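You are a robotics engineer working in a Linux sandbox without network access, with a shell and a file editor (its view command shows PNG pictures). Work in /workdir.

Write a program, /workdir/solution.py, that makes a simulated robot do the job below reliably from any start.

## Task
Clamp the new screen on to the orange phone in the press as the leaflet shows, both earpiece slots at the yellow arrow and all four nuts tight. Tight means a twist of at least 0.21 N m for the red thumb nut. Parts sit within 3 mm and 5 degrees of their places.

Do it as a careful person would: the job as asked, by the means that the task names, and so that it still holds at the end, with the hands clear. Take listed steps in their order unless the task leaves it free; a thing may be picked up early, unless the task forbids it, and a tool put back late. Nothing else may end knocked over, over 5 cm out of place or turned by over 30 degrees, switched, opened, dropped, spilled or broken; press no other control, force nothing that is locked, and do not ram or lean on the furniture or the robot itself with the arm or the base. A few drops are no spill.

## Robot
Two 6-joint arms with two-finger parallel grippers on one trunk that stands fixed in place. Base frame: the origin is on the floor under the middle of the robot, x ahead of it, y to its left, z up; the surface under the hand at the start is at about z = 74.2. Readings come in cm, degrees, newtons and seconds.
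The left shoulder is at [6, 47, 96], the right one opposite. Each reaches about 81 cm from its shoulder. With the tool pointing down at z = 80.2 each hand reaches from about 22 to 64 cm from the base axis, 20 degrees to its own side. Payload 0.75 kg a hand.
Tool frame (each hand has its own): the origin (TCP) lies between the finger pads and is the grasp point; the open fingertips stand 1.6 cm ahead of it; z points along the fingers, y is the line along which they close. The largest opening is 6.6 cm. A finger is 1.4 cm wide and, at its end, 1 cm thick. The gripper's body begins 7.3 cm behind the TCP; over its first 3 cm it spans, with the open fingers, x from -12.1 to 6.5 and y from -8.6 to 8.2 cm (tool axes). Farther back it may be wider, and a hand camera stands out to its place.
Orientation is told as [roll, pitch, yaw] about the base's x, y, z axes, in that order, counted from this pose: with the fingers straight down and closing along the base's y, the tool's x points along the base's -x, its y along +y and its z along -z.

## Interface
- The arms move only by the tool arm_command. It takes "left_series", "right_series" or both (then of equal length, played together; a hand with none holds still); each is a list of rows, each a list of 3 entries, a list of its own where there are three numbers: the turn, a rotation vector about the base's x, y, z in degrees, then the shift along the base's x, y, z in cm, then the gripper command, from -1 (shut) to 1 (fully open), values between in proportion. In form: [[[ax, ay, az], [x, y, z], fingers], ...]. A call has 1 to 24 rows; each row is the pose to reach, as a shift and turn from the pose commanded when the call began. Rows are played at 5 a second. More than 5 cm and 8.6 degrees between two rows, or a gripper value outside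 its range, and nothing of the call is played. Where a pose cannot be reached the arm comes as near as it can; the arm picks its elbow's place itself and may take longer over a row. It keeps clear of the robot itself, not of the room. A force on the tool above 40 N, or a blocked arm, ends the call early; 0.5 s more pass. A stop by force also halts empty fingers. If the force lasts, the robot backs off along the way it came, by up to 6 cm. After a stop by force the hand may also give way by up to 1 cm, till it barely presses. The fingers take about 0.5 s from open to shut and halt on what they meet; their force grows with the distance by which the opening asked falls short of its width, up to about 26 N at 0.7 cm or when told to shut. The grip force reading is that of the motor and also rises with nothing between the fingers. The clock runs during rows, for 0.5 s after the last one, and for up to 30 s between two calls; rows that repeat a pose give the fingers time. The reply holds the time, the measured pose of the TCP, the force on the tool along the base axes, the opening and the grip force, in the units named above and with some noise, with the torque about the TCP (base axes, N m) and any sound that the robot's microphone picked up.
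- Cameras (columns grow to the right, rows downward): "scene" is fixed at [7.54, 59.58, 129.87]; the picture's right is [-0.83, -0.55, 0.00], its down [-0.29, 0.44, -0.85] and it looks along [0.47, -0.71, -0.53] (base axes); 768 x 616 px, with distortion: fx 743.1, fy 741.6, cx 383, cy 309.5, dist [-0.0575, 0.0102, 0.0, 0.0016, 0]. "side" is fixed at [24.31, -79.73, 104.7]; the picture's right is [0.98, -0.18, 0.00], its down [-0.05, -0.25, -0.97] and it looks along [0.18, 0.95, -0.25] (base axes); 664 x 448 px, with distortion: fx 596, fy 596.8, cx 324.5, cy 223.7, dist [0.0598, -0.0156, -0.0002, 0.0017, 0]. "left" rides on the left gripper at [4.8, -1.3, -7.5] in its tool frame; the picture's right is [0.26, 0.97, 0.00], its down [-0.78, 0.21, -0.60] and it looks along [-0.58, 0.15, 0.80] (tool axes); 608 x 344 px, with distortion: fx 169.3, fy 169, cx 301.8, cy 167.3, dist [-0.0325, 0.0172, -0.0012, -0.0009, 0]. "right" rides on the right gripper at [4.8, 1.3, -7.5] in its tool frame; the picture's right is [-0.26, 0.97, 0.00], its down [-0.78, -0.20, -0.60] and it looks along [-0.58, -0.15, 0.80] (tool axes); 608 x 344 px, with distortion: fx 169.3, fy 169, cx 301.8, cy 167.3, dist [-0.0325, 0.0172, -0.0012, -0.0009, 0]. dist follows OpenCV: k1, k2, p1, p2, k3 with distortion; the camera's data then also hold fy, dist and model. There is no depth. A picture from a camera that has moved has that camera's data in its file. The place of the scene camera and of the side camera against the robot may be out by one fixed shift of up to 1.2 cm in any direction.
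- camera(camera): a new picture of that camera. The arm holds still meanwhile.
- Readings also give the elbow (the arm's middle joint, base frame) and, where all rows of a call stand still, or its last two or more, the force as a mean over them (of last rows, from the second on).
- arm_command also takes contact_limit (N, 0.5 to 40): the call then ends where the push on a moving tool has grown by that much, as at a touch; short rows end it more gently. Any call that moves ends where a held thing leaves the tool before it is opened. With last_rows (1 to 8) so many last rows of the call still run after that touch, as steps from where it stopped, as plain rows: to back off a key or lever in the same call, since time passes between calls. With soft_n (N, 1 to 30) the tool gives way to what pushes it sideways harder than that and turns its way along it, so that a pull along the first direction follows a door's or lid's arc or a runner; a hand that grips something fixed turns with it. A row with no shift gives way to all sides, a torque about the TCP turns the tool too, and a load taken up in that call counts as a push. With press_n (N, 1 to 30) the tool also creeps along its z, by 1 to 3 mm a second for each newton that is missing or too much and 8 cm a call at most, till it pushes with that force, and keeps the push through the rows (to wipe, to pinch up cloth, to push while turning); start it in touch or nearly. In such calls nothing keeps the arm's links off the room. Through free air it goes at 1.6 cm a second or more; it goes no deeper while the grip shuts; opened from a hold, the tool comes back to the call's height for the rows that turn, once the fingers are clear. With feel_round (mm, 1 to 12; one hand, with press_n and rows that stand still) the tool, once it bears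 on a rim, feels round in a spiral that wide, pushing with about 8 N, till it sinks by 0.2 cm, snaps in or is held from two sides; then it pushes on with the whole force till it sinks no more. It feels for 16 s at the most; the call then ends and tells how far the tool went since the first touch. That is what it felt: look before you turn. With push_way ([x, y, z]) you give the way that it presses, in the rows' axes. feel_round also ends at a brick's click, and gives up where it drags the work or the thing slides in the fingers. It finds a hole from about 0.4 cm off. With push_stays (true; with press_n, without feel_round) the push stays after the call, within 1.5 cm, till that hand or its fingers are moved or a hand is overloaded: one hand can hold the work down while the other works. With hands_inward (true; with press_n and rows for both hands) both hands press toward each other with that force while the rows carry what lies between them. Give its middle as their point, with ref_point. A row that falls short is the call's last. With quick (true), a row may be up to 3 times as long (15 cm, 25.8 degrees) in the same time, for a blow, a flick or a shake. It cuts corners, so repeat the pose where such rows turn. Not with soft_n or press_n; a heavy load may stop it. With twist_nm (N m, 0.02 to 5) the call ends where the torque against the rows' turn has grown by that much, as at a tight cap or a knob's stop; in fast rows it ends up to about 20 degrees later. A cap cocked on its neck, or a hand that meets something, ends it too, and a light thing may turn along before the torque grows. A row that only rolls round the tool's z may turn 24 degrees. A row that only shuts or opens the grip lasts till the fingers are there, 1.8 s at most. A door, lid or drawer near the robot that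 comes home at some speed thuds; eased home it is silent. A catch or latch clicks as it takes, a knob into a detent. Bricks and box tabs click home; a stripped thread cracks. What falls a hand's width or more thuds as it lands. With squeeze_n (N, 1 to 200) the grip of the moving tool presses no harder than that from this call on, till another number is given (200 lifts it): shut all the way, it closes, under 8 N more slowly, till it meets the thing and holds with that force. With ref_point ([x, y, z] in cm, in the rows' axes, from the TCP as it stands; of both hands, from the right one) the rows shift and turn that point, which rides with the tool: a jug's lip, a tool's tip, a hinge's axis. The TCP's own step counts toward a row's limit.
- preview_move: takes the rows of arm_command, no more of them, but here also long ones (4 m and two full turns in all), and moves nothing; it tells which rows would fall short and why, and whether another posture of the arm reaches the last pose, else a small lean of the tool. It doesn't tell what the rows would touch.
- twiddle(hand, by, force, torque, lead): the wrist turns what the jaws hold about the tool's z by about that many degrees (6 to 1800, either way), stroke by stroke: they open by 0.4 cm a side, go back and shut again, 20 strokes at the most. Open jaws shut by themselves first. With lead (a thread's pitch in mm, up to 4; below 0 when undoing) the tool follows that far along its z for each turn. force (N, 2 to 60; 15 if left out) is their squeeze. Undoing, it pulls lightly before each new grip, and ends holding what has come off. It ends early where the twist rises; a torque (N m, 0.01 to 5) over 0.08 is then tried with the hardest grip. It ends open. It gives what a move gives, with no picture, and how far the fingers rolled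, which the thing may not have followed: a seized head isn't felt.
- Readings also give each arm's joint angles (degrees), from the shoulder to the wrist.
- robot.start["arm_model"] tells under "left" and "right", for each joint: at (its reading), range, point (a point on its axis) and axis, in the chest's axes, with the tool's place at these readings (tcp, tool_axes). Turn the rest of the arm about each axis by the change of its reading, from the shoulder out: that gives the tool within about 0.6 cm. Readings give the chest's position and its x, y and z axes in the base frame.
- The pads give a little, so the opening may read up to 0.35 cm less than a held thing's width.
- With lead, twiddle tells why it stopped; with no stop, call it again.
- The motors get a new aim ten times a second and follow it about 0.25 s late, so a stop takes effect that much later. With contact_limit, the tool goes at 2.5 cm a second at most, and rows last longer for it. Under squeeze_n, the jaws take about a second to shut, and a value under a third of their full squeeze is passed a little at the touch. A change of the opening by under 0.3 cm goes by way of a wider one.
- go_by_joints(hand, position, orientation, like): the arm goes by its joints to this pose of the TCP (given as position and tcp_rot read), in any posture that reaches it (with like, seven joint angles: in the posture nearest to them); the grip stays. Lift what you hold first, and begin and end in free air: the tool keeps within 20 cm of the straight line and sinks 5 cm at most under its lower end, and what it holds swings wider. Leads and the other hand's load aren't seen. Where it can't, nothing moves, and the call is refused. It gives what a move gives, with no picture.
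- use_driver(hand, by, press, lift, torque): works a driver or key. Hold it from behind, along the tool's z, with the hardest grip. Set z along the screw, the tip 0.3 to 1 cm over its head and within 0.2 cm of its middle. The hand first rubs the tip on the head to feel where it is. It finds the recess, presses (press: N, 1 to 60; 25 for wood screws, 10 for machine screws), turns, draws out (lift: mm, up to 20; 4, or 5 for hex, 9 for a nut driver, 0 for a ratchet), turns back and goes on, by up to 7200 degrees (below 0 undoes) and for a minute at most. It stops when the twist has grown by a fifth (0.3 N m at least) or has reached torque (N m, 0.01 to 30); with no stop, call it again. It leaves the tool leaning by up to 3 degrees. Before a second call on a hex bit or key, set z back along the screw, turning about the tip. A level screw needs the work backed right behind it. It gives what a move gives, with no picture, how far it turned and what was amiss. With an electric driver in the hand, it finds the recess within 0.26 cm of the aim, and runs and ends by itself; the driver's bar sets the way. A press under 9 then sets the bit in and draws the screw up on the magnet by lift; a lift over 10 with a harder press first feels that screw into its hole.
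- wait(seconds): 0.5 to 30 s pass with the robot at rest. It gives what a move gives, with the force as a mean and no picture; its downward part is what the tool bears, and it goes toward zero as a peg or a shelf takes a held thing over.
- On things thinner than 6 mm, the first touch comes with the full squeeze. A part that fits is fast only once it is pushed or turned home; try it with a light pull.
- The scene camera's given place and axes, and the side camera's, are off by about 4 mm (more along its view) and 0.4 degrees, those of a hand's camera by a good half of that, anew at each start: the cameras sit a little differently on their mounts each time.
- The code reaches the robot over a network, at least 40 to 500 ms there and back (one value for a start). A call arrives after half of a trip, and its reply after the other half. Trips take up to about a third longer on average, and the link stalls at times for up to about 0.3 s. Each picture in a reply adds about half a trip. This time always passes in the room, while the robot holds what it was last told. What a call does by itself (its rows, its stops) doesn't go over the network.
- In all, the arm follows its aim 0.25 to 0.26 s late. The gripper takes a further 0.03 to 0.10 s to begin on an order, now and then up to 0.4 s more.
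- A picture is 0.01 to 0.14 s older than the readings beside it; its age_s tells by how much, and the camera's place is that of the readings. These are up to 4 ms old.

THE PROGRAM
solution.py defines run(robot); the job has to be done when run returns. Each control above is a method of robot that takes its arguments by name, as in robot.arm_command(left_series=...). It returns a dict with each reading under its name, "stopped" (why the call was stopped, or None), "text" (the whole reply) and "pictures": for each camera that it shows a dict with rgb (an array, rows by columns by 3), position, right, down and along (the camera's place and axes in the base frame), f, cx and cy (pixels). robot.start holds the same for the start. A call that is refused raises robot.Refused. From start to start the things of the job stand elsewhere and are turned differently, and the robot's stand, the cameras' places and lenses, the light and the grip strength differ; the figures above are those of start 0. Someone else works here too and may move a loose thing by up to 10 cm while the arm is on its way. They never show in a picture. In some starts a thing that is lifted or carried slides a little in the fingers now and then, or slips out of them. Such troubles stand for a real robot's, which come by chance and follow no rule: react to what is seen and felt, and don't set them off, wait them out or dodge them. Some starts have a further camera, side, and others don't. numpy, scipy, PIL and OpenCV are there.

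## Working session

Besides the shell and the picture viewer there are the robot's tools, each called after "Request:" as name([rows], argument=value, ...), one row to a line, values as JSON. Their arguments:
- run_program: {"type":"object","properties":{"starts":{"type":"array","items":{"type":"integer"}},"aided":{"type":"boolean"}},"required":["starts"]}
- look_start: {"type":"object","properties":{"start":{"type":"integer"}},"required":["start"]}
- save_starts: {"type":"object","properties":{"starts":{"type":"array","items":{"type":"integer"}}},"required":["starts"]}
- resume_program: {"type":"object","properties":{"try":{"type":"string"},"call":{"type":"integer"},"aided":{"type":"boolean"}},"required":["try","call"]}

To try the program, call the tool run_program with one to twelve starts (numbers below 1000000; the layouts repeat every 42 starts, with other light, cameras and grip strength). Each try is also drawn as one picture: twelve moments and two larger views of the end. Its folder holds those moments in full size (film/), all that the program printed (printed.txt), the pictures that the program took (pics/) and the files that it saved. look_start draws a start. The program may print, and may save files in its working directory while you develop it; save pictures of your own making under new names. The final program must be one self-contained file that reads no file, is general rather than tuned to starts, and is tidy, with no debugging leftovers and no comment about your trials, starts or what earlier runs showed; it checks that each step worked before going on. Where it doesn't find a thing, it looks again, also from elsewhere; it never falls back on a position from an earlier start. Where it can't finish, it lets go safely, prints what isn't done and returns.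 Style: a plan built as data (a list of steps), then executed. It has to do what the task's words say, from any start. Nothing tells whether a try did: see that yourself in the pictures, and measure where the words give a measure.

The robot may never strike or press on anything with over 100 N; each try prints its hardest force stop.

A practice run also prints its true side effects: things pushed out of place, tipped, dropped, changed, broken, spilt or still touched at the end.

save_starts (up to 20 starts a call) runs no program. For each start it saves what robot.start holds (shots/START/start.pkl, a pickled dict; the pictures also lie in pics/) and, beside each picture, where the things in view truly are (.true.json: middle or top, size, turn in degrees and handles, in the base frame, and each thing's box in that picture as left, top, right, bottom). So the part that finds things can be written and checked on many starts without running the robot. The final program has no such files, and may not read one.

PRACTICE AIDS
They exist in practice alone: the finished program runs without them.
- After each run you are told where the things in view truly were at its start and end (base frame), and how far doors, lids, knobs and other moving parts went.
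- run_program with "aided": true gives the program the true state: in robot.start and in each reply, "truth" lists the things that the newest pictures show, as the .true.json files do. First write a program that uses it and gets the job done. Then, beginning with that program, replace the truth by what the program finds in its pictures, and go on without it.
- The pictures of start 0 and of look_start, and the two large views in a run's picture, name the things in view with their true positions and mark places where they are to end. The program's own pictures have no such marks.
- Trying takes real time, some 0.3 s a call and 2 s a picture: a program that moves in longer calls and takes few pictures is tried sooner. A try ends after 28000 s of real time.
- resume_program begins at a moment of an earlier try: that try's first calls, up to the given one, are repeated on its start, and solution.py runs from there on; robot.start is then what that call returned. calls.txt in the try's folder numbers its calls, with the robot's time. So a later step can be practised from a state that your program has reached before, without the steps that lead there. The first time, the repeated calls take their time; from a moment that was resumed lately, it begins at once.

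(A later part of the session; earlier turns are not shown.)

```bash
cd /workdir; cat src/70_plan.py
```

```text
# ---------------------------------------------------------------- planning


@dataclass
class Hold:
    """Where the fingers take a part; heights are above its underside."""
    width: float
    opening: float
    squeeze: float
    floor: float         # the lowest corner of the fingertips
    middle: float        # where the fingers cross the part's middle
    ceiling: float       # with a fingertip higher than this the hold is unsafe
    spins: tuple = (0,)
    shifts: tuple = (0,)
    skews: tuple = (0,)  # turns off square about the upright, which the fingers take back,
    cants: tuple = (0,)  # and about the part's length, which they don't
    cost: float = 0.0
    blind: float = 0.0   # the further cost of a lean that brings the camera down to the table


@dataclass
class Grip:
    """The tool in a part's frame, as it comes down (take) and once the fingers have squared the part (keep)."""
    hold: Hold
    lean: float
    take: np.ndarray
    keep: np.ndarray
    cost: float = 0.0
    cant: float = 0.0


def make_grip(hold, lean, spin=0, shift=0, skew=0, cant=0):
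    """A grip in which the tool leans about its closing line."""
    rot = turn([0, 0, spin]) @ turn([0, lean, 0]) @ DOWN_TOOL
    beyond = (hold.middle - hold.floor - 0.7 * abs(rot[2, 0])) / -rot[2, 2] if abs(lean) < 55 else 0.4
    pivot = pose(turn([cant, 0, 0]), hold.middle * UP)
    keep = pivot @ pose(rot, np.array([shift, 0, 0]) + (beyond - 1.6) * rot[:, 2])
    keep = raised(keep, min(0.0, hold.ceiling - 0.15 - tip_heights(keep, hold.width).max()))
    cost = (hold.cost + (min(abs(lean), 50) / 25) ** 2 + (0.25 + hold.blind * lean ** 2) * (lean < 0)
            + 0.3 * shift ** 2 + abs(cant) / 3.5 + abs(skew) * 0.15 / (hold.opening - hold.width) ** 0.8)
    return Grip(hold, lean, flat(0, 0, 0, skew) @ keep, keep, cost, cant)


def tip_heights(tool, opening):
    """The heights of the two fingertips' lowest corners."""
    across, along, ahead, height = np.moveaxis(tool[..., 2, :, None], -2, 0)
    return height + 1.6 * ahead - 0.7 * np.abs(across) + along * (opening / 2, -opening / 2)


HANDLE_HOLD = Hold(1.75, WIDEST, 26, 1.6, 2.6, 2.6, shifts=(-1, 0, 1), blind=0.001)
HOLDS = {PHONE: [Hold(5.75, WIDEST, 24, -0.05, 0.45, 0.45, (0, 180), (-2.8, -1.4, -0.7, 0, 0.7, 1.4, 2.8), (-10, 0, 10))],
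         SCREEN: [Hold(5.75, WIDEST, 18, -0.15, 0.4, 0.2, (0, 180), (-1.4, 0, 1.4), (-8, 0, 8), (-8, -4, 0, 4, 8)),
                  Hold(5.75, WIDEST, 18, -0.15, 0.4, 0.2, (0, 180), (-3.8, -2.6, 2.6, 3.8))],
         PLATE: [replace(HANDLE_HOLD, opening=4.6, skews=(-10, 0, 10)),
                 replace(HANDLE_HOLD, skews=(-40, -30, -20, 20, 30, 40), cost=0.6),
                 replace(HANDLE_HOLD, width=5.05, spins=(90,), shifts=(0,), cost=1.5)],
         NUT: [Hold(2.65, 4.4, 16, 0.4, 1.25, 1.1)]}
GRIPS = {part: [make_grip(hold, *way) for hold in holds
                for way in product(range(-50, 41, 5), hold.spins, hold.shifts, hold.skews, hold.cants)]
         for part, holds in HOLDS.items()}
TURNING = Hold(2.65, 4.2, 12, 0.65, 1.25, 1.2)
TIPPING = Hold(2.65, 4.4, 16, 0.0, 1.1, np.inf)  # a tumbled nut, from beside or below its top
TIPPING_GRIPS = [make_grip(TIPPING, lean) for lean in range(-140, 131, 10) if abs(lean) >= 60]
DRAGS = {part: [make_grip(Hold(4.0, 4.6, 0, top, top, np.inf), lean, spin)  # the fingertips on a flat part's top
                for lean, spin in product(range(-30, 41, 10), (90, 270))] for part, top in ((PHONE, 0.55), (SCREEN, 0.5))}
# The turns of a part that make no difference.
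TWINS = {PHONE: (0,), SCREEN: (0,), PLATE: (0, 180), NUT: range(0, 360, 15), NUT_ON_SIDE: (0,)}
PRESS_RIM = Outline(PRESS_BULK[0][0], DECK, REDDER, spacing=3).points
RELAY_COST = 1.7
HARD_TAKE = 6.0   # a flat thing that costs more to take is first slid to a better place
MOST_DROP = 0.75  # how far above its seat a thing may be let go


class Room:
    """The things around, that the hand must keep clear of."""

    def __init__(self, world, names):
        self.bodies = [(solid, world.place(name)) for name in names for solid in PARTS[name].solids]
        self.points = np.vstack([carry(world.place(name), PARTS[name].cloud) for name in names]
                                + [np.array([[0, 0, TABLE]])])
        self.back = max(65.0, self.points[:, 0].max())  # the leaflet leans back from about here

    def clearance(self, tool, opening, load=(), graze=False):
        """The least gap round the hand and its load (solid, pose in the tool's frame).

        With graze, the fingertips may be as low as they like."""
        near = self.points[np.linalg.norm(self.points - tool[:3, 3], axis=1) < 24]
        near = np.vstack([near, [tool[0, 3], tool[1, 3], TABLE - 5]])
        local = carry(inv(tool), near)
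        corners = carry(tool, HAND_CORNERS)
        gaps = [min(solid.clearance(local).min() for solid in HAND_BODY) - 0.5, corners[:, 2].min() - TABLE - 0.5,
                (self.back + 0.7 * (corners[:, 2] - TABLE) - corners[:, 0]).min()]
        tips = tip_heights(tool, opening)
        lowest = tips.min()
        beside = local[(near[:, 2] > np.where(local[:, 1] > 0, *tips) + 0.6) | (near[:, 2] < TABLE - 1)] if graze else local
        beside = np.c_[beside[:, 0], np.abs(beside[:, 1]) - opening / 2, beside[:, 2]]
        gaps += [solid.clearance(beside).min() for solid in (FINGER_BODY, FINGER_ROOT)]
        for solid, place in load:
            gaps.append(solid.clearance(carry(inv(place), local)).min())
            lowest = min(lowest, carry(tool @ place, solid.corners)[:, 2].min())
        return min(gaps) if graze else min(gaps + [lowest - TABLE - 1.0])

    def floor(self, points):
        """The height of the highest thing over or under each point."""
        return np.max([np.full(points.shape[:-1], TABLE)] + [solid.top(place, points) for solid, place in self.bodies], 0)

    def resting(self, tools, hold):
        """Tool poses raised as far as it takes for the fingers' ends to close over what is under them."""
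        soles = [(x, side * y, 1.6) for x in (-0.7, 0, 0.7) for side in (1, -1)
                 for y in (hold.width / 2 - 0.2, hold.opening / 2, hold.opening / 2 + 1)]
        points = soles @ np.swapaxes(tools[..., :3, :3], -1, -2) + tools[..., None, :3, 3]
        tools = tools.copy()
        tools[..., 2, 3] += np.maximum((self.floor(points) - points[..., 2]).max(-1), 0)
        return tools

    def is_free(self, part, spot, mat):
        """Whether a part at a level pose lies on the mat, with room for the fingers all round."""
        if mat.clearance(carry(spot, part.solids[0].corners)).max() > 0:
            return False
        near = self.points[np.linalg.norm(self.points[:, :2] - spot[:2, 3], axis=1) < part.radius + 3]
        return (part.solids[0].clearance(carry(inv(spot), near) * (1, 1, 0) + 0.2 * UP) > 1.8).all()

    def free_spots(self, part, mat):
        places = product(np.arange(30, 66, 2.0), np.arange(-34, 35, 2.0), range(0, int(part.period) or 1, 20))
        spots = (flat(x, y, TABLE, yaw) for x, y, yaw in places)
        return [spot for spot in spots if self.is_free(part, spot, mat)]

    def bars(self, part, place):
        """Whether anything stands up through a flat part at a place."""
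        local = carry(inv(place), self.points)
        return (part.solids[0].clearance(local[local[:, 2] > 0.3] * (1, 1, 0) + 0.2 * UP) < 0).any()


def easiest(tools, strain, room, opening):
    """The cost and the index of the easiest of some tool poses that has room."""
    for k in np.argsort(strain):
        if np.isinf(strain[k]):
            break
        gap_left = room.clearance(tools[k], opening, graze=True)
        if gap_left > 0.25:
            return strain[k] + 2 * max(0, 0.8 - gap_left), k
    return np.inf, 0


@dataclass
class Leg:
    """One arm's use of one grip on a part at one place, the part counted as turned by twin."""
    cost: float
    arm: Arm
    grip: Grip
    twin: float


def over_ledge(tool, opening, ledge):
    """The pose raised as far as it takes to keep the fingertips from going below a ledge."""
    return raised(tool, max(0.0, ledge - tip_heights(tool, opening).min()))


def ways_to_take(arms, part, place, room, grips):
    twins = np.array([flat(0, 0, 0, angle) for angle in TWINS[part]])
    found = []
    for hold, alike in groupby(grips, lambda grip: grip.hold):
        alike = list(alike)
        meant = twins @ np.array([grip.take for grip in alike])[:, None]
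        poses = room.resting(place @ meant, hold)
        fits = ((tip_heights(inv(place) @ poses, hold.width).max(-1) < hold.ceiling)
                & (np.linalg.norm((inv(place) @ poses - meant)[..., :2, 3], axis=-1) < 0.5))
        unlevel = 8 * (part is NUT) * np.abs(poses[..., 2, 1])
        for arm in arms:
            strain = np.where(fits, arm.strain(poses) + unlevel, np.inf)
            for grip, tools, each in zip(alike, poses, strain):
                cost, k = easiest(tools, each, room, hold.opening)
                found.append(Leg(cost + grip.cost, arm, grip, TWINS[part][k]))
    return found


def sight_of_press(hand, tools, opening, press):
    """For each tool pose, the share of the press's rim that the hand's camera sees past the fingers."""
    rim = np.concatenate([carry(inv(tool) @ press, PRESS_RIM) for tool in tools])
    across, down, ahead = carry(inv(MOUNT[hand]), rim).T
    seen = (np.abs(across) < 1.75 * ahead) & (np.abs(down) < ahead)
    seen &= ~hidden(MOUNT[hand][:3, 3], rim, finger_solids(opening))
    return seen.reshape(len(tools), -1).mean(1)


def seating(arm, part, seat, press, keep, width, room):
    """The cost of bringing a part to its seat with the tool at keep in its frame, and the twin to use."""
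    place = press @ seat.place
    drop = TABLE + seat.ledge - tip_heights(place @ keep, width).min()
    if drop > MOST_DROP:
        return np.inf, 0
    tools = np.array([raised(spun(place, angle) @ keep, max(drop, 0.0)) for angle in TWINS[part]])
    costs = arm.strain(tools)
    if costs.min() < np.inf:
        costs += 10 * np.maximum(0.5 - sight_of_press(arm.hand, tools, width, press), 0)
    cost, k = easiest(tools, costs, room, width + 0.8)
    return cost, TWINS[part][k]


def ways_to_put(arms, part, seat, press, room):
    found, known = [], {}
    for arm, grip in product(arms, GRIPS[part]):
        key = arm, grip.keep.tobytes()
        if key not in known:
            known[key] = seating(arm, part, seat, press, grip.keep, grip.hold.width, room)
        found.append(Leg(known[key][0] + grip.cost, arm, grip, known[key][1]))
    return found


def direct_carry(takes, puts):
    """The easiest way to take a part and hold it at its goal with the same grip: (cost, the taking leg)."""
    further = {(put.arm, id(put.grip)): put.cost - put.grip.cost for put in puts}
    return min(((take.cost + further[take.arm, id(take.grip)], take) for take in takes), key=lambda way: way[0])


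def shortlist(legs, count=20):
    """For each arm, the easiest legs that differ in how they keep the part."""
    kept = {}
    for leg in sorted((leg for leg in legs if leg.cost < np.inf), key=lambda leg: leg.cost):
        kept.setdefault(leg.arm, {}).setdefault(leg.grip.keep.tobytes(), leg)
    return [leg for each in kept.values() for leg in list(each.values())[:count]]


def relayed_carry(part, start, takes, puts, spots, room):
    """The easiest way by a spot where the part is set down and taken anew: (cost, the taking leg, the spot)."""
    twins = np.array([flat(0, 0, 0, angle) for angle in TWINS[part]])
    sides = []
    for legs in (shortlist(takes), shortlist(put for put in puts if not put.grip.cant)):
        if not legs or not spots:
            return np.inf, None, None
        poses = [np.array(spots)[:, None] @ twins @ leg.grip.keep for leg in legs]
        sides.append((legs, poses, np.array([leg.cost + leg.arm.strain(tools) for leg, tools in zip(legs, poses)])))

    def easiest_at(k, legs, poses, costs):
        ways = [(*easiest(poses[j][k], costs[j, k], room, legs[j].grip.hold.opening), legs[j])
                for j in np.argsort(costs[:, k].min(1))[:4]]
        return min(ways, key=lambda way: way[0])

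    detours = RELAY_COST + 0.02 * np.linalg.norm(np.array(spots)[:, :2, 3] - start[:2, 3], axis=1)
    bounds = detours + sides[0][2].min((0, 2)) + sides[1][2].min((0, 2))
    best = np.inf, None, None
    for k in np.argsort(bounds)[:80]:
        if bounds[k] >= best[0]:
            break
        (first, twin, leg), (second, _, _) = (easiest_at(k, *side) for side in sides)
        if detours[k] + first + second < best[0]:
            best = detours[k] + first + second, leg, spun(spots[k], TWINS[part][twin])
    return best


def plan_drag(arms, part, place, room, mat, perched, limit):
    """How to slide a flat part to where taking it costs less than a limit: (arm, grip, its motions), or None.

    One that is perched on its rest stays on it."""
    grips = [grip for grip in GRIPS[part] if not grip.cant]
    takes, costs = np.array([grip.take for grip in grips]), [grip.cost for grip in grips]
    centre, slides = place[:3, 3], []
    for length, heading, angle in product([0.5] if perched else [2, 4, 6, 9], range(0, 360, 30), range(-40, 41, 20)):
        shift = length * turn([0, 0, heading])[:, 0]
        motions = np.array([flat(*centre + share * shift, share * angle) @ pose(at=-centre)
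                            for share in np.linspace(0, 1, 13)])
        end = motions[-1] @ place
        end = end if perched else flat(*end[:2, 3], TABLE, yaw_of(end))
        if (perched or room.is_free(part, end, mat)) and not any(room.bars(part, m @ place) for m in motions[2:]):
            ease = min((arm.strain(end @ takes) + costs).min() for arm in arms)
            slides.append((ease + 0.3 * length + abs(angle) / 30, motions))
    for _, motions in sorted((slide for slide in slides if slide[0] < limit), key=lambda slide: slide[0]):
        ways = [(arm.strain(motions @ place @ grip.take).max() + grip.cost, arm, grip)
                for arm, grip in product(arms, DRAGS[part])]
        for _, arm, grip in sorted((way for way in ways if way[0] < np.inf), key=lambda way: way[0]):
            if all(room.clearance(tool, grip.hold.opening, graze=True) > 0.3 for tool in motions @ place @ grip.take):
                return arm, grip, motions
    return None


@dataclass
class Stroke:
    """How an arm turns a nut: its grip, the tool's heading at the start, and how far it can go clockwise."""
    arm: Arm
    grip: Grip
    start: float
    sweep: float
    merit: float
    at: float = 0.0     # how far it has gone,
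    taken: float = 0.0  # and where it took the nut


def plan_stroke(arms, stud, room):
    """The longest and most upright clockwise stroke about a stud."""
    step = 5.0
    angles = np.arange(180, -180, -step)
    strokes = []
    for arm, lean in product(arms, range(-35, 36, 5)):
        grip = make_grip(TURNING, lean)
        tools = np.array([spun(stud, angle) @ grip.keep for angle in angles])
        _, _, elbow, _, _, roll = (arm.link.inverse(tools)[0] - arm.world.values[arm.joints]).T
        fine = (arm.strain(tools) < 2.0) & (elbow > STRAIGHTEST + 12)
        fine[fine] = [room.clearance(tool, TURNING.opening, graze=True) > 0.3 for tool in tools[fine]]
        length = 0
        for k in range(2 * len(angles)):
            j = k % len(angles)
            length = length + 1 if fine[j] and fine[j - 1] and abs(roll[j] - roll[j - 1]) < 30 else 0
            shaky = elbow[np.arange(j - length, j + 1)].min() < STEADY
            merit = length * (0.6 if shaky else 1.0) / (1 + grip.cost)
            strokes.append(Stroke(arm, grip, angles[j] + step * length, step * length, merit))
    return max(strokes, key=lambda stroke: stroke.merit)
```

```bash
cd /workdir; cat src/80_hands.py
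```

```text
# ------------------------------------------------------------------ skills

NUDGED = np.array([0.25, 0.25, 0.02, 0.1, 0.1, 1.5])    # how far a loose thing may shift unnoticed,
SLID = np.array([0.15, 0.03, 0.15, 0.6, 2.0, 0.6])      # a held one (in the tool's axes),
JOSTLED = np.array([0.04, 0.04, 0.0, 0.0, 0.0, 0.2])    # the press,
SHOVED = np.array([1.0, 1.0, 0.0, 0.0, 0.0, 4.0])       # the press after a slip of the fingers,
SETTLED = np.array([0.02, 0.02, 0.02, 0.1, 0.1, 0.1])   # and a thing in the press
MAT_EDGE = 0.15                                         # a thing on the mat's edge stands tipped by it
OUTPOSTS = ((36, 16, 93, -25, 0), (44, 14, 90, -75, 12), (38, 4, 89, 10, 0))
FAR_OUTPOSTS = ((50, 24, 90, -40, 15), (40, 30, 90, 60, 0), (52, 8, 91, -40, 30), (34, 10, 91, 150, 0))


class Trouble(Exception):
    """A step didn't work out."""


@dataclass
class Seat:
    """A place in the press, the height of the ledge beside it, where to hover over it, and its play."""
    place: np.ndarray
    ledge: float
    hover: float
    play: float


SEATS = {'phone': Seat(flat(0, 0, 1.85, 0), DECK, 0.8, 0.18), 'screen': Seat(flat(0, 0, 2.4, 0), 2.68, 0.55, 0.2),
         'plate': Seat(flat(0, 0, 2.9, 0), DECK, 2.1, 0.25)}
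STUD_SEATS = [Seat(flat(x, y, 4.58, 0), 4.0, 0.5, 0.16) for x, y in STUDS]


def outpost(hand, x, y, z, yaw, lean=0):
    """A tool pose given for the left hand, or its mirror image for the right one."""
    side = 1 if hand == 'left' else -1
    return pose(turn([0, 0, side * yaw]) @ turn([0, -lean, 0]) @ DOWN_TOOL, (x, side * y, z))


def corners_of(part):
    """Points of a part that tell whether it is in its place."""
    return np.c_[box(-5.5, 5.5, -3, 3), np.zeros(4)] if part.period else np.array([(0, 0, 0), (0, 0, 1.0)])


class Hands:
    """Moving about, finding things, picking them up and setting them down."""

    def __init__(self, robot):
        self.world = World()
        self.arms = {hand: Arm(robot, hand, self.world) for hand in ('left', 'right')}
        self.eyes = Eyes(robot, self.world, self.arms)
        self.parked = set()
        self.seated = {}  # the things in the press, with their seats
        self.handled = {}  # the things that have been taken up, with the seats they are meant for
        self.mat = None   # the part of the table that is known to be level and clear of other work
        self.view, self.press_seen = None, False  # the last look of a hand's camera

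    # ---- moving about

    def room(self, *without):
        return Room(self.world, self.eyes.known - set(without))

    def active(self):
        return [arm for arm in self.arms.values() if arm not in self.parked]

    def park(self, arm):
        if arm not in self.parked:
            self.travel(arm, outpost(arm.hand, 30, 40, 97, -35), alone=False)
            self.parked.add(arm)

    def stand_back(self):
        """Bring the arms to where they began, which leaves the fixed cameras a free view."""
        away = [arm for arm in self.arms.values() if np.abs(arm.q - arm.first).max() > 3]
        for arm in away:
            self.park(arm)
        for arm in away:
            self.travel(arm, arm.place(arm.first), alone=False)

    def rise(self, arm, height):
        arm.line(raised(arm.place(), height), pace=0.8)

    def travel(self, arm, goal, alone=True):
        """Go to a pose by the joints, rising over what is in the way, and come down on it from above."""
        if alone:
            for other in self.active():
                if other is not arm:
                    self.park(other)
        self.parked.discard(arm)
        room, opening = self.room(arm.holds), max(arm.width, arm.opening)
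        load = [(solid, self.world.place(arm.holds, arm.tool)) for solid in PARTS[arm.holds].solids] if arm.holds else []
        end, pace = arm.solve(goal), 2.0 if arm.holds else 3.5
        count = int(max(np.abs(end - arm.q).max() / 2.2, np.linalg.norm(gap(arm.place(), goal)[:3])) / pace) + 3
        shares = np.linspace(0, 1, count + 1)
        shares = 0.5 * shares + 0.25 * (1 - np.cos(np.pi * shares))
        tools = [arm.place(arm.q + share * (end - arm.q)) for share in shares]
        lifts = np.array([next((lift for lift in np.arange(0, 16, 0.7)
                                if room.clearance(raised(tool, lift), opening, load) > 1.4), 16) for tool in tools])
        spots = np.array([tool[:3, 3] for tool in tools])
        apart = np.linalg.norm(spots[:, None] - spots, axis=2)
        lifts = np.maximum((lifts - 0.7 * np.maximum(apart - 2.5, 0)).max(1), 0)
        if lifts[0] > 0.3:
            arm.line(raised(tools[0], lifts[0]), pace=1.5, hold=0)
            self.check(arm)
        arm.follow([arm.solve(raised(tool, lift)) for tool, lift in zip(tools[1:], lifts[1:])])
        self.check(arm)
        if lifts[-1] > 0.3:
            arm.line(goal)
            self.check(arm)

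    @staticmethod
    def check(arm):
        if arm.stopped:
            raise Trouble(f'the {arm.hand} arm was stopped: {arm.stopped}')

    # ---- looking

    def watch(self, arm, name):
        """Look with a hand's camera at the press, and at the thing in hand or ahead; that must be where believed."""
        view = self.view = self.eyes.look(arm.camera)
        self.world.loosen('press', JOSTLED)
        self.press_seen = 'press' in self.eyes.known and self.watch_press(view, name)
        spread = SLID if name == arm.holds else SETTLED if name in self.seated else NUDGED
        tipping = np.degrees(MAT_EDGE / PARTS[name].radius) * (spread is NUDGED)
        for more in (spread, 3 * spread + (0, 0, MAT_EDGE / 2 * (spread is NUDGED), tipping, tipping, 0)):
            self.world.loosen(name, more)
            if self.eyes.track(view, name):
                return
        if name in self.seated and self.eyes.shows(view, name) < 0.4:
            raise Trouble(f'the {name} is out of sight')
        if name in self.seated and not self.press_seen:
            name = 'press'
        if name != arm.holds:
            self.eyes.disproved.append(self.eyes.finds[name])
            self.forget(name)
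        raise Trouble(f'the {name} is not where it was')

    def watch_press(self, view, but):
        """Follow the press and the things in it but one; tells whether any of them was seen."""
        seen = False
        for name in self.seated:
            if name != but and PARTS[name] in (PLATE, NUT) and self.eyes.shows(view, name) > 0.5:
                self.world.loosen(name, SETTLED)
                seen = self.eyes.track(view, name) or seen
        if self.eyes.shows(view, 'press') > 0.12:
            seen = self.eyes.track(view, 'press') or self.eyes.regain_press(view, SHOVED) or seen
        return seen

    def review(self, view, but):
        """Bring the other loose things in plain view up to date."""
        for name in sorted(self.eyes.known - set(self.seated) - {but, 'press', 'rest'}):
            if self.eyes.shows(view, name) > 0.7:
                self.world.loosen(name, NUDGED)
                if not self.eyes.track(view, name):
                    self.eyes.search(view, name, [(self.world.place(name)[:3, 3], 12, LYING)])

    def align(self, arm, name, goal, points, tolerance, move):
        """Move till some points of the tool meet a goal that is worked out anew after each look."""
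        def miss():
            misses = carry(goal(), points) - carry(arm.place(), points)
            return max(np.linalg.norm(misses[:, :2], axis=1).max(), np.abs(misses[:, 2]).max() / 3.5)

        for _ in range(3):
            self.watch(arm, name)
            first = miss()
            for attempt in range(6):
                if miss() < tolerance * (1 + 0.15 * attempt):
                    break
                move(goal())
                self.check(arm)
            if first < 0.8:
                break
        if miss() > 0.5:
            raise Trouble(f'the {arm.hand} hand does not come to its place by the {name}')

    def forget(self, name):
        self.eyes.known.discard(name)
        self.seated.pop(name, None)
        self.world.rehang(name, None)

    def areas(self, name):
        """Where a thing that isn't known may be."""
        areas = [((50, 0, TABLE), 45, LYING)]
        if name == 'screen':
            areas = [((50, 0, TABLE + level), 45, PERCHED) for level in (REST_HEIGHT, 0)]
        if name in self.world.values and name != 'press':
            x, y, z = self.world.place(name)[:3, 3]
            areas += [((x, y, level), 8, ASKEW) for level in np.arange(TABLE + 0.6, min(z + 0.6, TABLE + 5.5), 1.1)]
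        if name in self.handled:
            areas.append(((self.world.place('press') @ self.handled[name].place)[:3, 3], 2, ASKEW))
        return areas

    def vantages(self, outposts):
        """Views from the fixed cameras, with the arms out of the way, and then from both hands."""
        self.stand_back()
        for camera in self.eyes.fixed:
            yield self.eyes.look(camera)
        for arm, post in product(self.arms.values(), outposts):
            self.travel(arm, outpost(arm.hand, *post))
            view = self.eyes.look(arm.camera)
            self.eyes.sight_fingers(view)
            yield view

    def views_nearby(self):
        for arm in self.active():
            while arm.place()[2, 3] < TABLE + 13 and not arm.stopped:
                self.rise(arm, 4)
                yield self.eyes.look(arm.camera)

    def find(self, name):
        """Look for a thing from one place after another, unless it is known."""
        if name in self.eyes.known:
            return
        for view in chain(self.views_nearby(), self.vantages(OUTPOSTS + FAR_OUTPOSTS)):
            if 'press' in self.eyes.known:
                self.watch_press(view, name)
            if name == 'press' and self.handled:
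                self.eyes.regain_press(view, 4 * SHOVED)
            else:
                self.eyes.search(view, name, self.areas(name))
            if name in self.eyes.known:
                return
        self.eyes.disproved.clear()
        raise Trouble(f'the {name} is nowhere to be seen')

    # ---- picking up and setting down

    def note_rest(self):
        """The screen's rest can't be seen under it, but shows in how high it lies."""
        screen = self.world.place('screen')
        if 'screen' not in self.handled and screen[2, 3] > TABLE + REST_HEIGHT / 2:
            self.world.put('rest', None, flat(*screen[:2, 3], TABLE, yaw_of(screen)), LYING)
            self.eyes.known.add('rest')

    def pick(self, leg, name, seat):
        """Take a thing up, unless a close look shows that it lies in its seat already."""
        arm, grip, hold = leg.arm, leg.grip, leg.grip.hold
        self.seated.pop(name, None)
        self.world.rehang(name, None)
        self.eyes.turn_round(name, leg.twin)

        def goal(lift=0.0):
            return raised(self.room(name).resting(self.world.place(name) @ grip.take, hold), lift)

        top = carry(self.world.place(name), PARTS[name].cloud)[:, 2].max()
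        hover = top + 0.5 - tip_heights(goal(), hold.opening).min()
        arm.opening = hold.opening
        self.travel(arm, goal(hover + 3))
        self.watch(arm, name)
        self.review(self.view, name)
        if self.eyes.lead.get(name, 0) < 0:
            raise Trouble(f'the {name} lies the other way round')
        arm.line(goal(hover))
        self.check(arm)
        tips = [(0, side * hold.width / 2 * bool(PARTS[name].period), 1.6) for side in (1, -1)]
        self.align(arm, name, lambda: goal(hover), tips, 0.15, arm.settle)
        if self.sits(name, seat):
            return
        arm.line(goal(0.3), pace=0.5)
        for _ in range(3):
            arm.line(goal(), pace=0.5, free=False)
            arm.square(arm.push < 6)
            self.watch(arm, name)
            if gap(goal(), arm.place())[2] < 0.12:
                break
        self.mark('down', arm, name, goal())
        too_high = tip_heights(self.world.place(arm.tool, name), hold.width).max() > hold.ceiling + 0.1
        if too_high or np.linalg.norm(gap(goal(), arm.place())[:3]) > 0.6:
            raise Trouble(f'the fingers did not get round the {name}')
        arm.grip(SHUT, hold.squeeze)
        if name == 'screen':
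            self.note_rest()
        self.take_over(arm, name, seat, hold)
        squaring = gap(inv(grip.take), inv(grip.keep))
        self.world.loosen(name, (0.1, 0.2, 0.1, 1.5, 1.5, 2.0) + 0.3 * np.abs(squaring))
        self.world.values[name] = self.world.values[name] @ grip.take @ inv(grip.keep)
        self.rise(arm, 2.0)
        self.check_hold(arm)
        self.mark('lifted', arm, name, goal())

    def drag(self, name, seat, limit):
        """Slide a flat thing by its top to where it is easier to take; tells whether there was such a place."""
        self.note_rest()
        part, place = PARTS[name], self.world.place(name)
        perched = 'rest' in self.eyes.known and np.linalg.norm(self.world.place(name, 'rest')[:3, 3] - REST_HEIGHT * UP) < 1
        plan = part in DRAGS and plan_drag(self.arms.values(), part, place, self.room(name), self.mat, perched, limit)
        if not plan:
            return False
        arm, grip, motions = plan

        def goal(lift=1.5):
            return raised(self.world.place(name) @ grip.take, lift)

        arm.opening = grip.hold.opening
        self.travel(arm, goal(4))
        self.watch(arm, name)
        self.align(arm, name, goal, [(0, 0, 1.6)], 0.3, arm.line)
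        arm.line(goal(-0.8), pace=0.4, free=False)
        self.check(arm)
        self.mark('touch', arm, name, goal(0))
        self.handled[name] = seat
        offset = pose(at=self.world.place(name)[:3, 3] - place[:3, 3])
        arm.follow([arm.solve(offset @ motion @ inv(offset) @ goal(-0.8)) for motion in motions[1:]], free=False)
        self.mark('dragged', arm, name, motions[-1] @ goal(0))
        self.world.values[name] = offset @ motions[-1] @ inv(offset) @ self.world.place(name)
        self.forget(name)
        self.check(arm)
        self.rise(arm, 2)
        self.find(name)
        return True

    def dislodge(self, name, seat):
        """Pinch a nut that offers no proper hold, however it lies, and leave it where there is more room."""
        def as_upright():
            return pose(at=carry(self.world.place(name), NUT_MIDDLE) - 1.15 * UP)

        room = self.room(name)
        leg = min(ways_to_take(self.arms.values(), NUT, as_upright(), room, GRIPS[NUT]), key=lambda leg: leg.cost)
        arm, take = leg.arm, flat(0, 0, 0, leg.twin) @ leg.grip.take
        spot = relayed_carry(NUT, as_upright(), [leg], [leg], room.free_spots(NUT_WITH_ROOM, self.mat), room)[2]
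        if spot is None:
            raise Trouble(f'the {name} is out of reach')

        def goal(lift=2.8):
            return raised(room.resting(as_upright() @ take, leg.grip.hold), lift)

        arm.opening = leg.grip.hold.opening
        self.travel(arm, goal(5))
        self.align(arm, name, goal, [(0, 0, 1.6)], 0.2, arm.line)
        arm.line(goal(0), pace=0.5, free=False)
        self.check(arm)
        arm.pinch(leg.grip.hold.squeeze)
        self.take_over(arm, name, seat, replace(leg.grip.hold, width=arm.width))
        self.rise(arm, 2.0)
        self.travel(arm, raised(spot @ leg.grip.keep, 2.5))
        arm.line(raised(spot @ leg.grip.keep, 0.2), pace=0.5, free=False)
        self.forget(self.let_go(arm))
        self.find(name)

    def take_over(self, arm, name, seat, hold):
        """From now on a thing moves with the fingers that have shut on it."""
        self.handled[name] = seat
        self.world.rehang(name, arm.tool)
        arm.holds, arm.hold, arm.fetched = name, hold, arm.q

    def check_hold(self, arm):
        name = arm.holds
        self.check(arm)
        if abs(arm.width - arm.hold.width) > 0.5:
            raise Trouble(f'the {name} is not in the hand')
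        self.watch(arm, name)
        if tip_heights(self.world.place(arm.tool, name), arm.width).max() > arm.hold.ceiling + 0.1:
            raise Trouble(f'the {name} hangs too low in the fingers')

    def misfit(self, name, seat):
        """How far a thing is from a seat in the press: sideways, and upward."""
        place, part = self.world.place(name, 'press'), PARTS[name]
        if part.period:
            place = spun(place, wrap(yaw_of(place), 360 / len(TWINS[part])) - yaw_of(place))
        misses = carry(place, corners_of(part)) - carry(seat.place, corners_of(part))
        return np.linalg.norm(misses[:, :2], axis=1).max(), misses[:, 2].max()

    def on_stud(self, name, seat):
        """Whether a nut has sunk over the top of a seat's stud."""
        aside, above = self.misfit(name, seat)
        return PARTS[name] is NUT and aside < 0.6 and -1.3 < above < -0.1

    def sits(self, name, seat):
        """Whether a thing lies in a seat; if so, it counts as a part of the press from now on."""
        aside, above = self.misfit(name, seat)
        if (aside < seat.play + 0.05 and -1.3 < above < 0.2) or self.on_stud(name, seat):
            self.world.rehang(name, 'press')
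            self.seated[name] = seat
        return name in self.seated

    def lower(self, arm, seat):
        """Bring the held thing down on its seat in the press."""
        name = arm.holds
        part, keep = PARTS[name], self.world.place(arm.tool, name)
        cost, twin = seating(arm, part, seat, self.world.place('press'), keep, arm.width, self.room(name))
        if cost == np.inf:
            raise Trouble(f'the {name} cannot be seated as it is held')

        def goal(lift=0.0):
            tool = self.world.place('press') @ spun(seat.place, twin) @ self.world.place(arm.tool, name)
            return over_ledge(raised(tool, lift), arm.width, TABLE + seat.ledge + 0.3 * (lift > 0))

        self.travel(arm, goal(seat.hover + 2.0))
        self.check_hold(arm)
        if arm.strain(goal()) == np.inf:
            raise Trouble(f'the {name} cannot be seated as it is held')
        if not self.press_seen:
            if self.eyes.shows(self.view, 'press') > 0.12:
                self.forget('press')
            raise Trouble('the press is not to be seen in its place')
        for _ in range(7):
            arm.line(goal(seat.hover))
            self.check(arm)
            points = carry(self.world.place(name, arm.tool), corners_of(part))
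            self.align(arm, name, lambda: goal(seat.hover), points, 0.08, arm.settle)
            self.mark('hover', arm, name, goal())
            arm.line(raised(goal(), -0.25), pace=0.4, free=False)
            self.check(arm)
            if gap(goal(), arm.place())[2] > 0.15:
                self.mark('jiggle', arm, name, goal())
                arm.jiggle()
                self.check(arm)
            self.watch(arm, name)
            self.mark('seated', arm, name, goal())
            home = self.misfit(name, seat)[0] < seat.play and gap(goal(), arm.place())[2] < 0.25
            if home or self.on_stud(name, seat):
                return
        raise Trouble(f'the {name} does not go into its place')

    def let_go(self, arm):
        name, arm.holds = arm.holds, None
        self.world.rehang(name, None)
        arm.grip(min(WIDEST, arm.width + 1.0))
        self.rise(arm, 3.5)
        return name

    def put_back(self, arm):
        """Leave the held thing where it was taken."""
        self.travel(arm, raised(arm.place(arm.fetched), 2.5))
        arm.line(arm.place(arm.fetched), pace=0.5, free=False)
        self.forget(self.let_go(arm))

    def set_aside(self, arm):
        """Lay the held thing down on the mat, where it can be taken up well for its seat."""
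        name, seat, arms = arm.holds, self.handled[arm.holds], self.arms.values()
        part, room, keep, lie = PARTS[name], self.room(name), self.world.place(arm.tool, name), np.eye(4)
        if arm.hold is TIPPING:  # on its side, from where another quarter turn stands it up
            part, lie = NUT_ON_SIDE, min((spun(ON_SIDE, a) for a in range(0, 360, 5)), key=lambda m: (m @ keep)[2, 2])
            nexts = [Leg(0.0, other, replace(grip, keep=spun(ON_SIDE, twin) @ grip.keep), 0)
                     for other, grip, twin in product(arms, GRIPS[NUT], (90, 270)) if grip.lean in (-50, -45, 40)]
        else:
            nexts = ways_to_put(arms, part, seat, self.world.place('press'), room)
        held = [Leg(0.0, arm, Grip(arm.hold, 0, lie @ keep, lie @ keep), 0)]
        spots, start = room.free_spots(part, self.mat), self.world.place(name)
        spot = relayed_carry(part, start, held, nexts, spots, room)[2]
        spot = relayed_carry(part, start, held, held, spots, room)[2] if spot is None else spot
        if spot is None:
            raise Trouble(f'there is no room to set the {name} down')
        tool = over_ledge(spot @ lie @ keep, arm.width + 2, TABLE)
        self.travel(arm, raised(tool, 2.5))
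        self.check_hold(arm)
        tool = over_ledge(spot @ lie @ self.world.place(arm.tool, name), arm.width + 2, TABLE)
        arm.line(raised(tool, -0.25), pace=0.5, free=False)
        place = self.world.place(name) @ inv(lie)
        self.let_go(arm)
        self.world.put(name, None, flat(*place[:2, 3], TABLE, yaw_of(place)) @ lie, (0.5, 0.5, *LYING[2:5], 3))
        self.watch(arm, name)
        self.mark('aside', arm, name, arm.place())

    def mark(self, *details):
        pass
```

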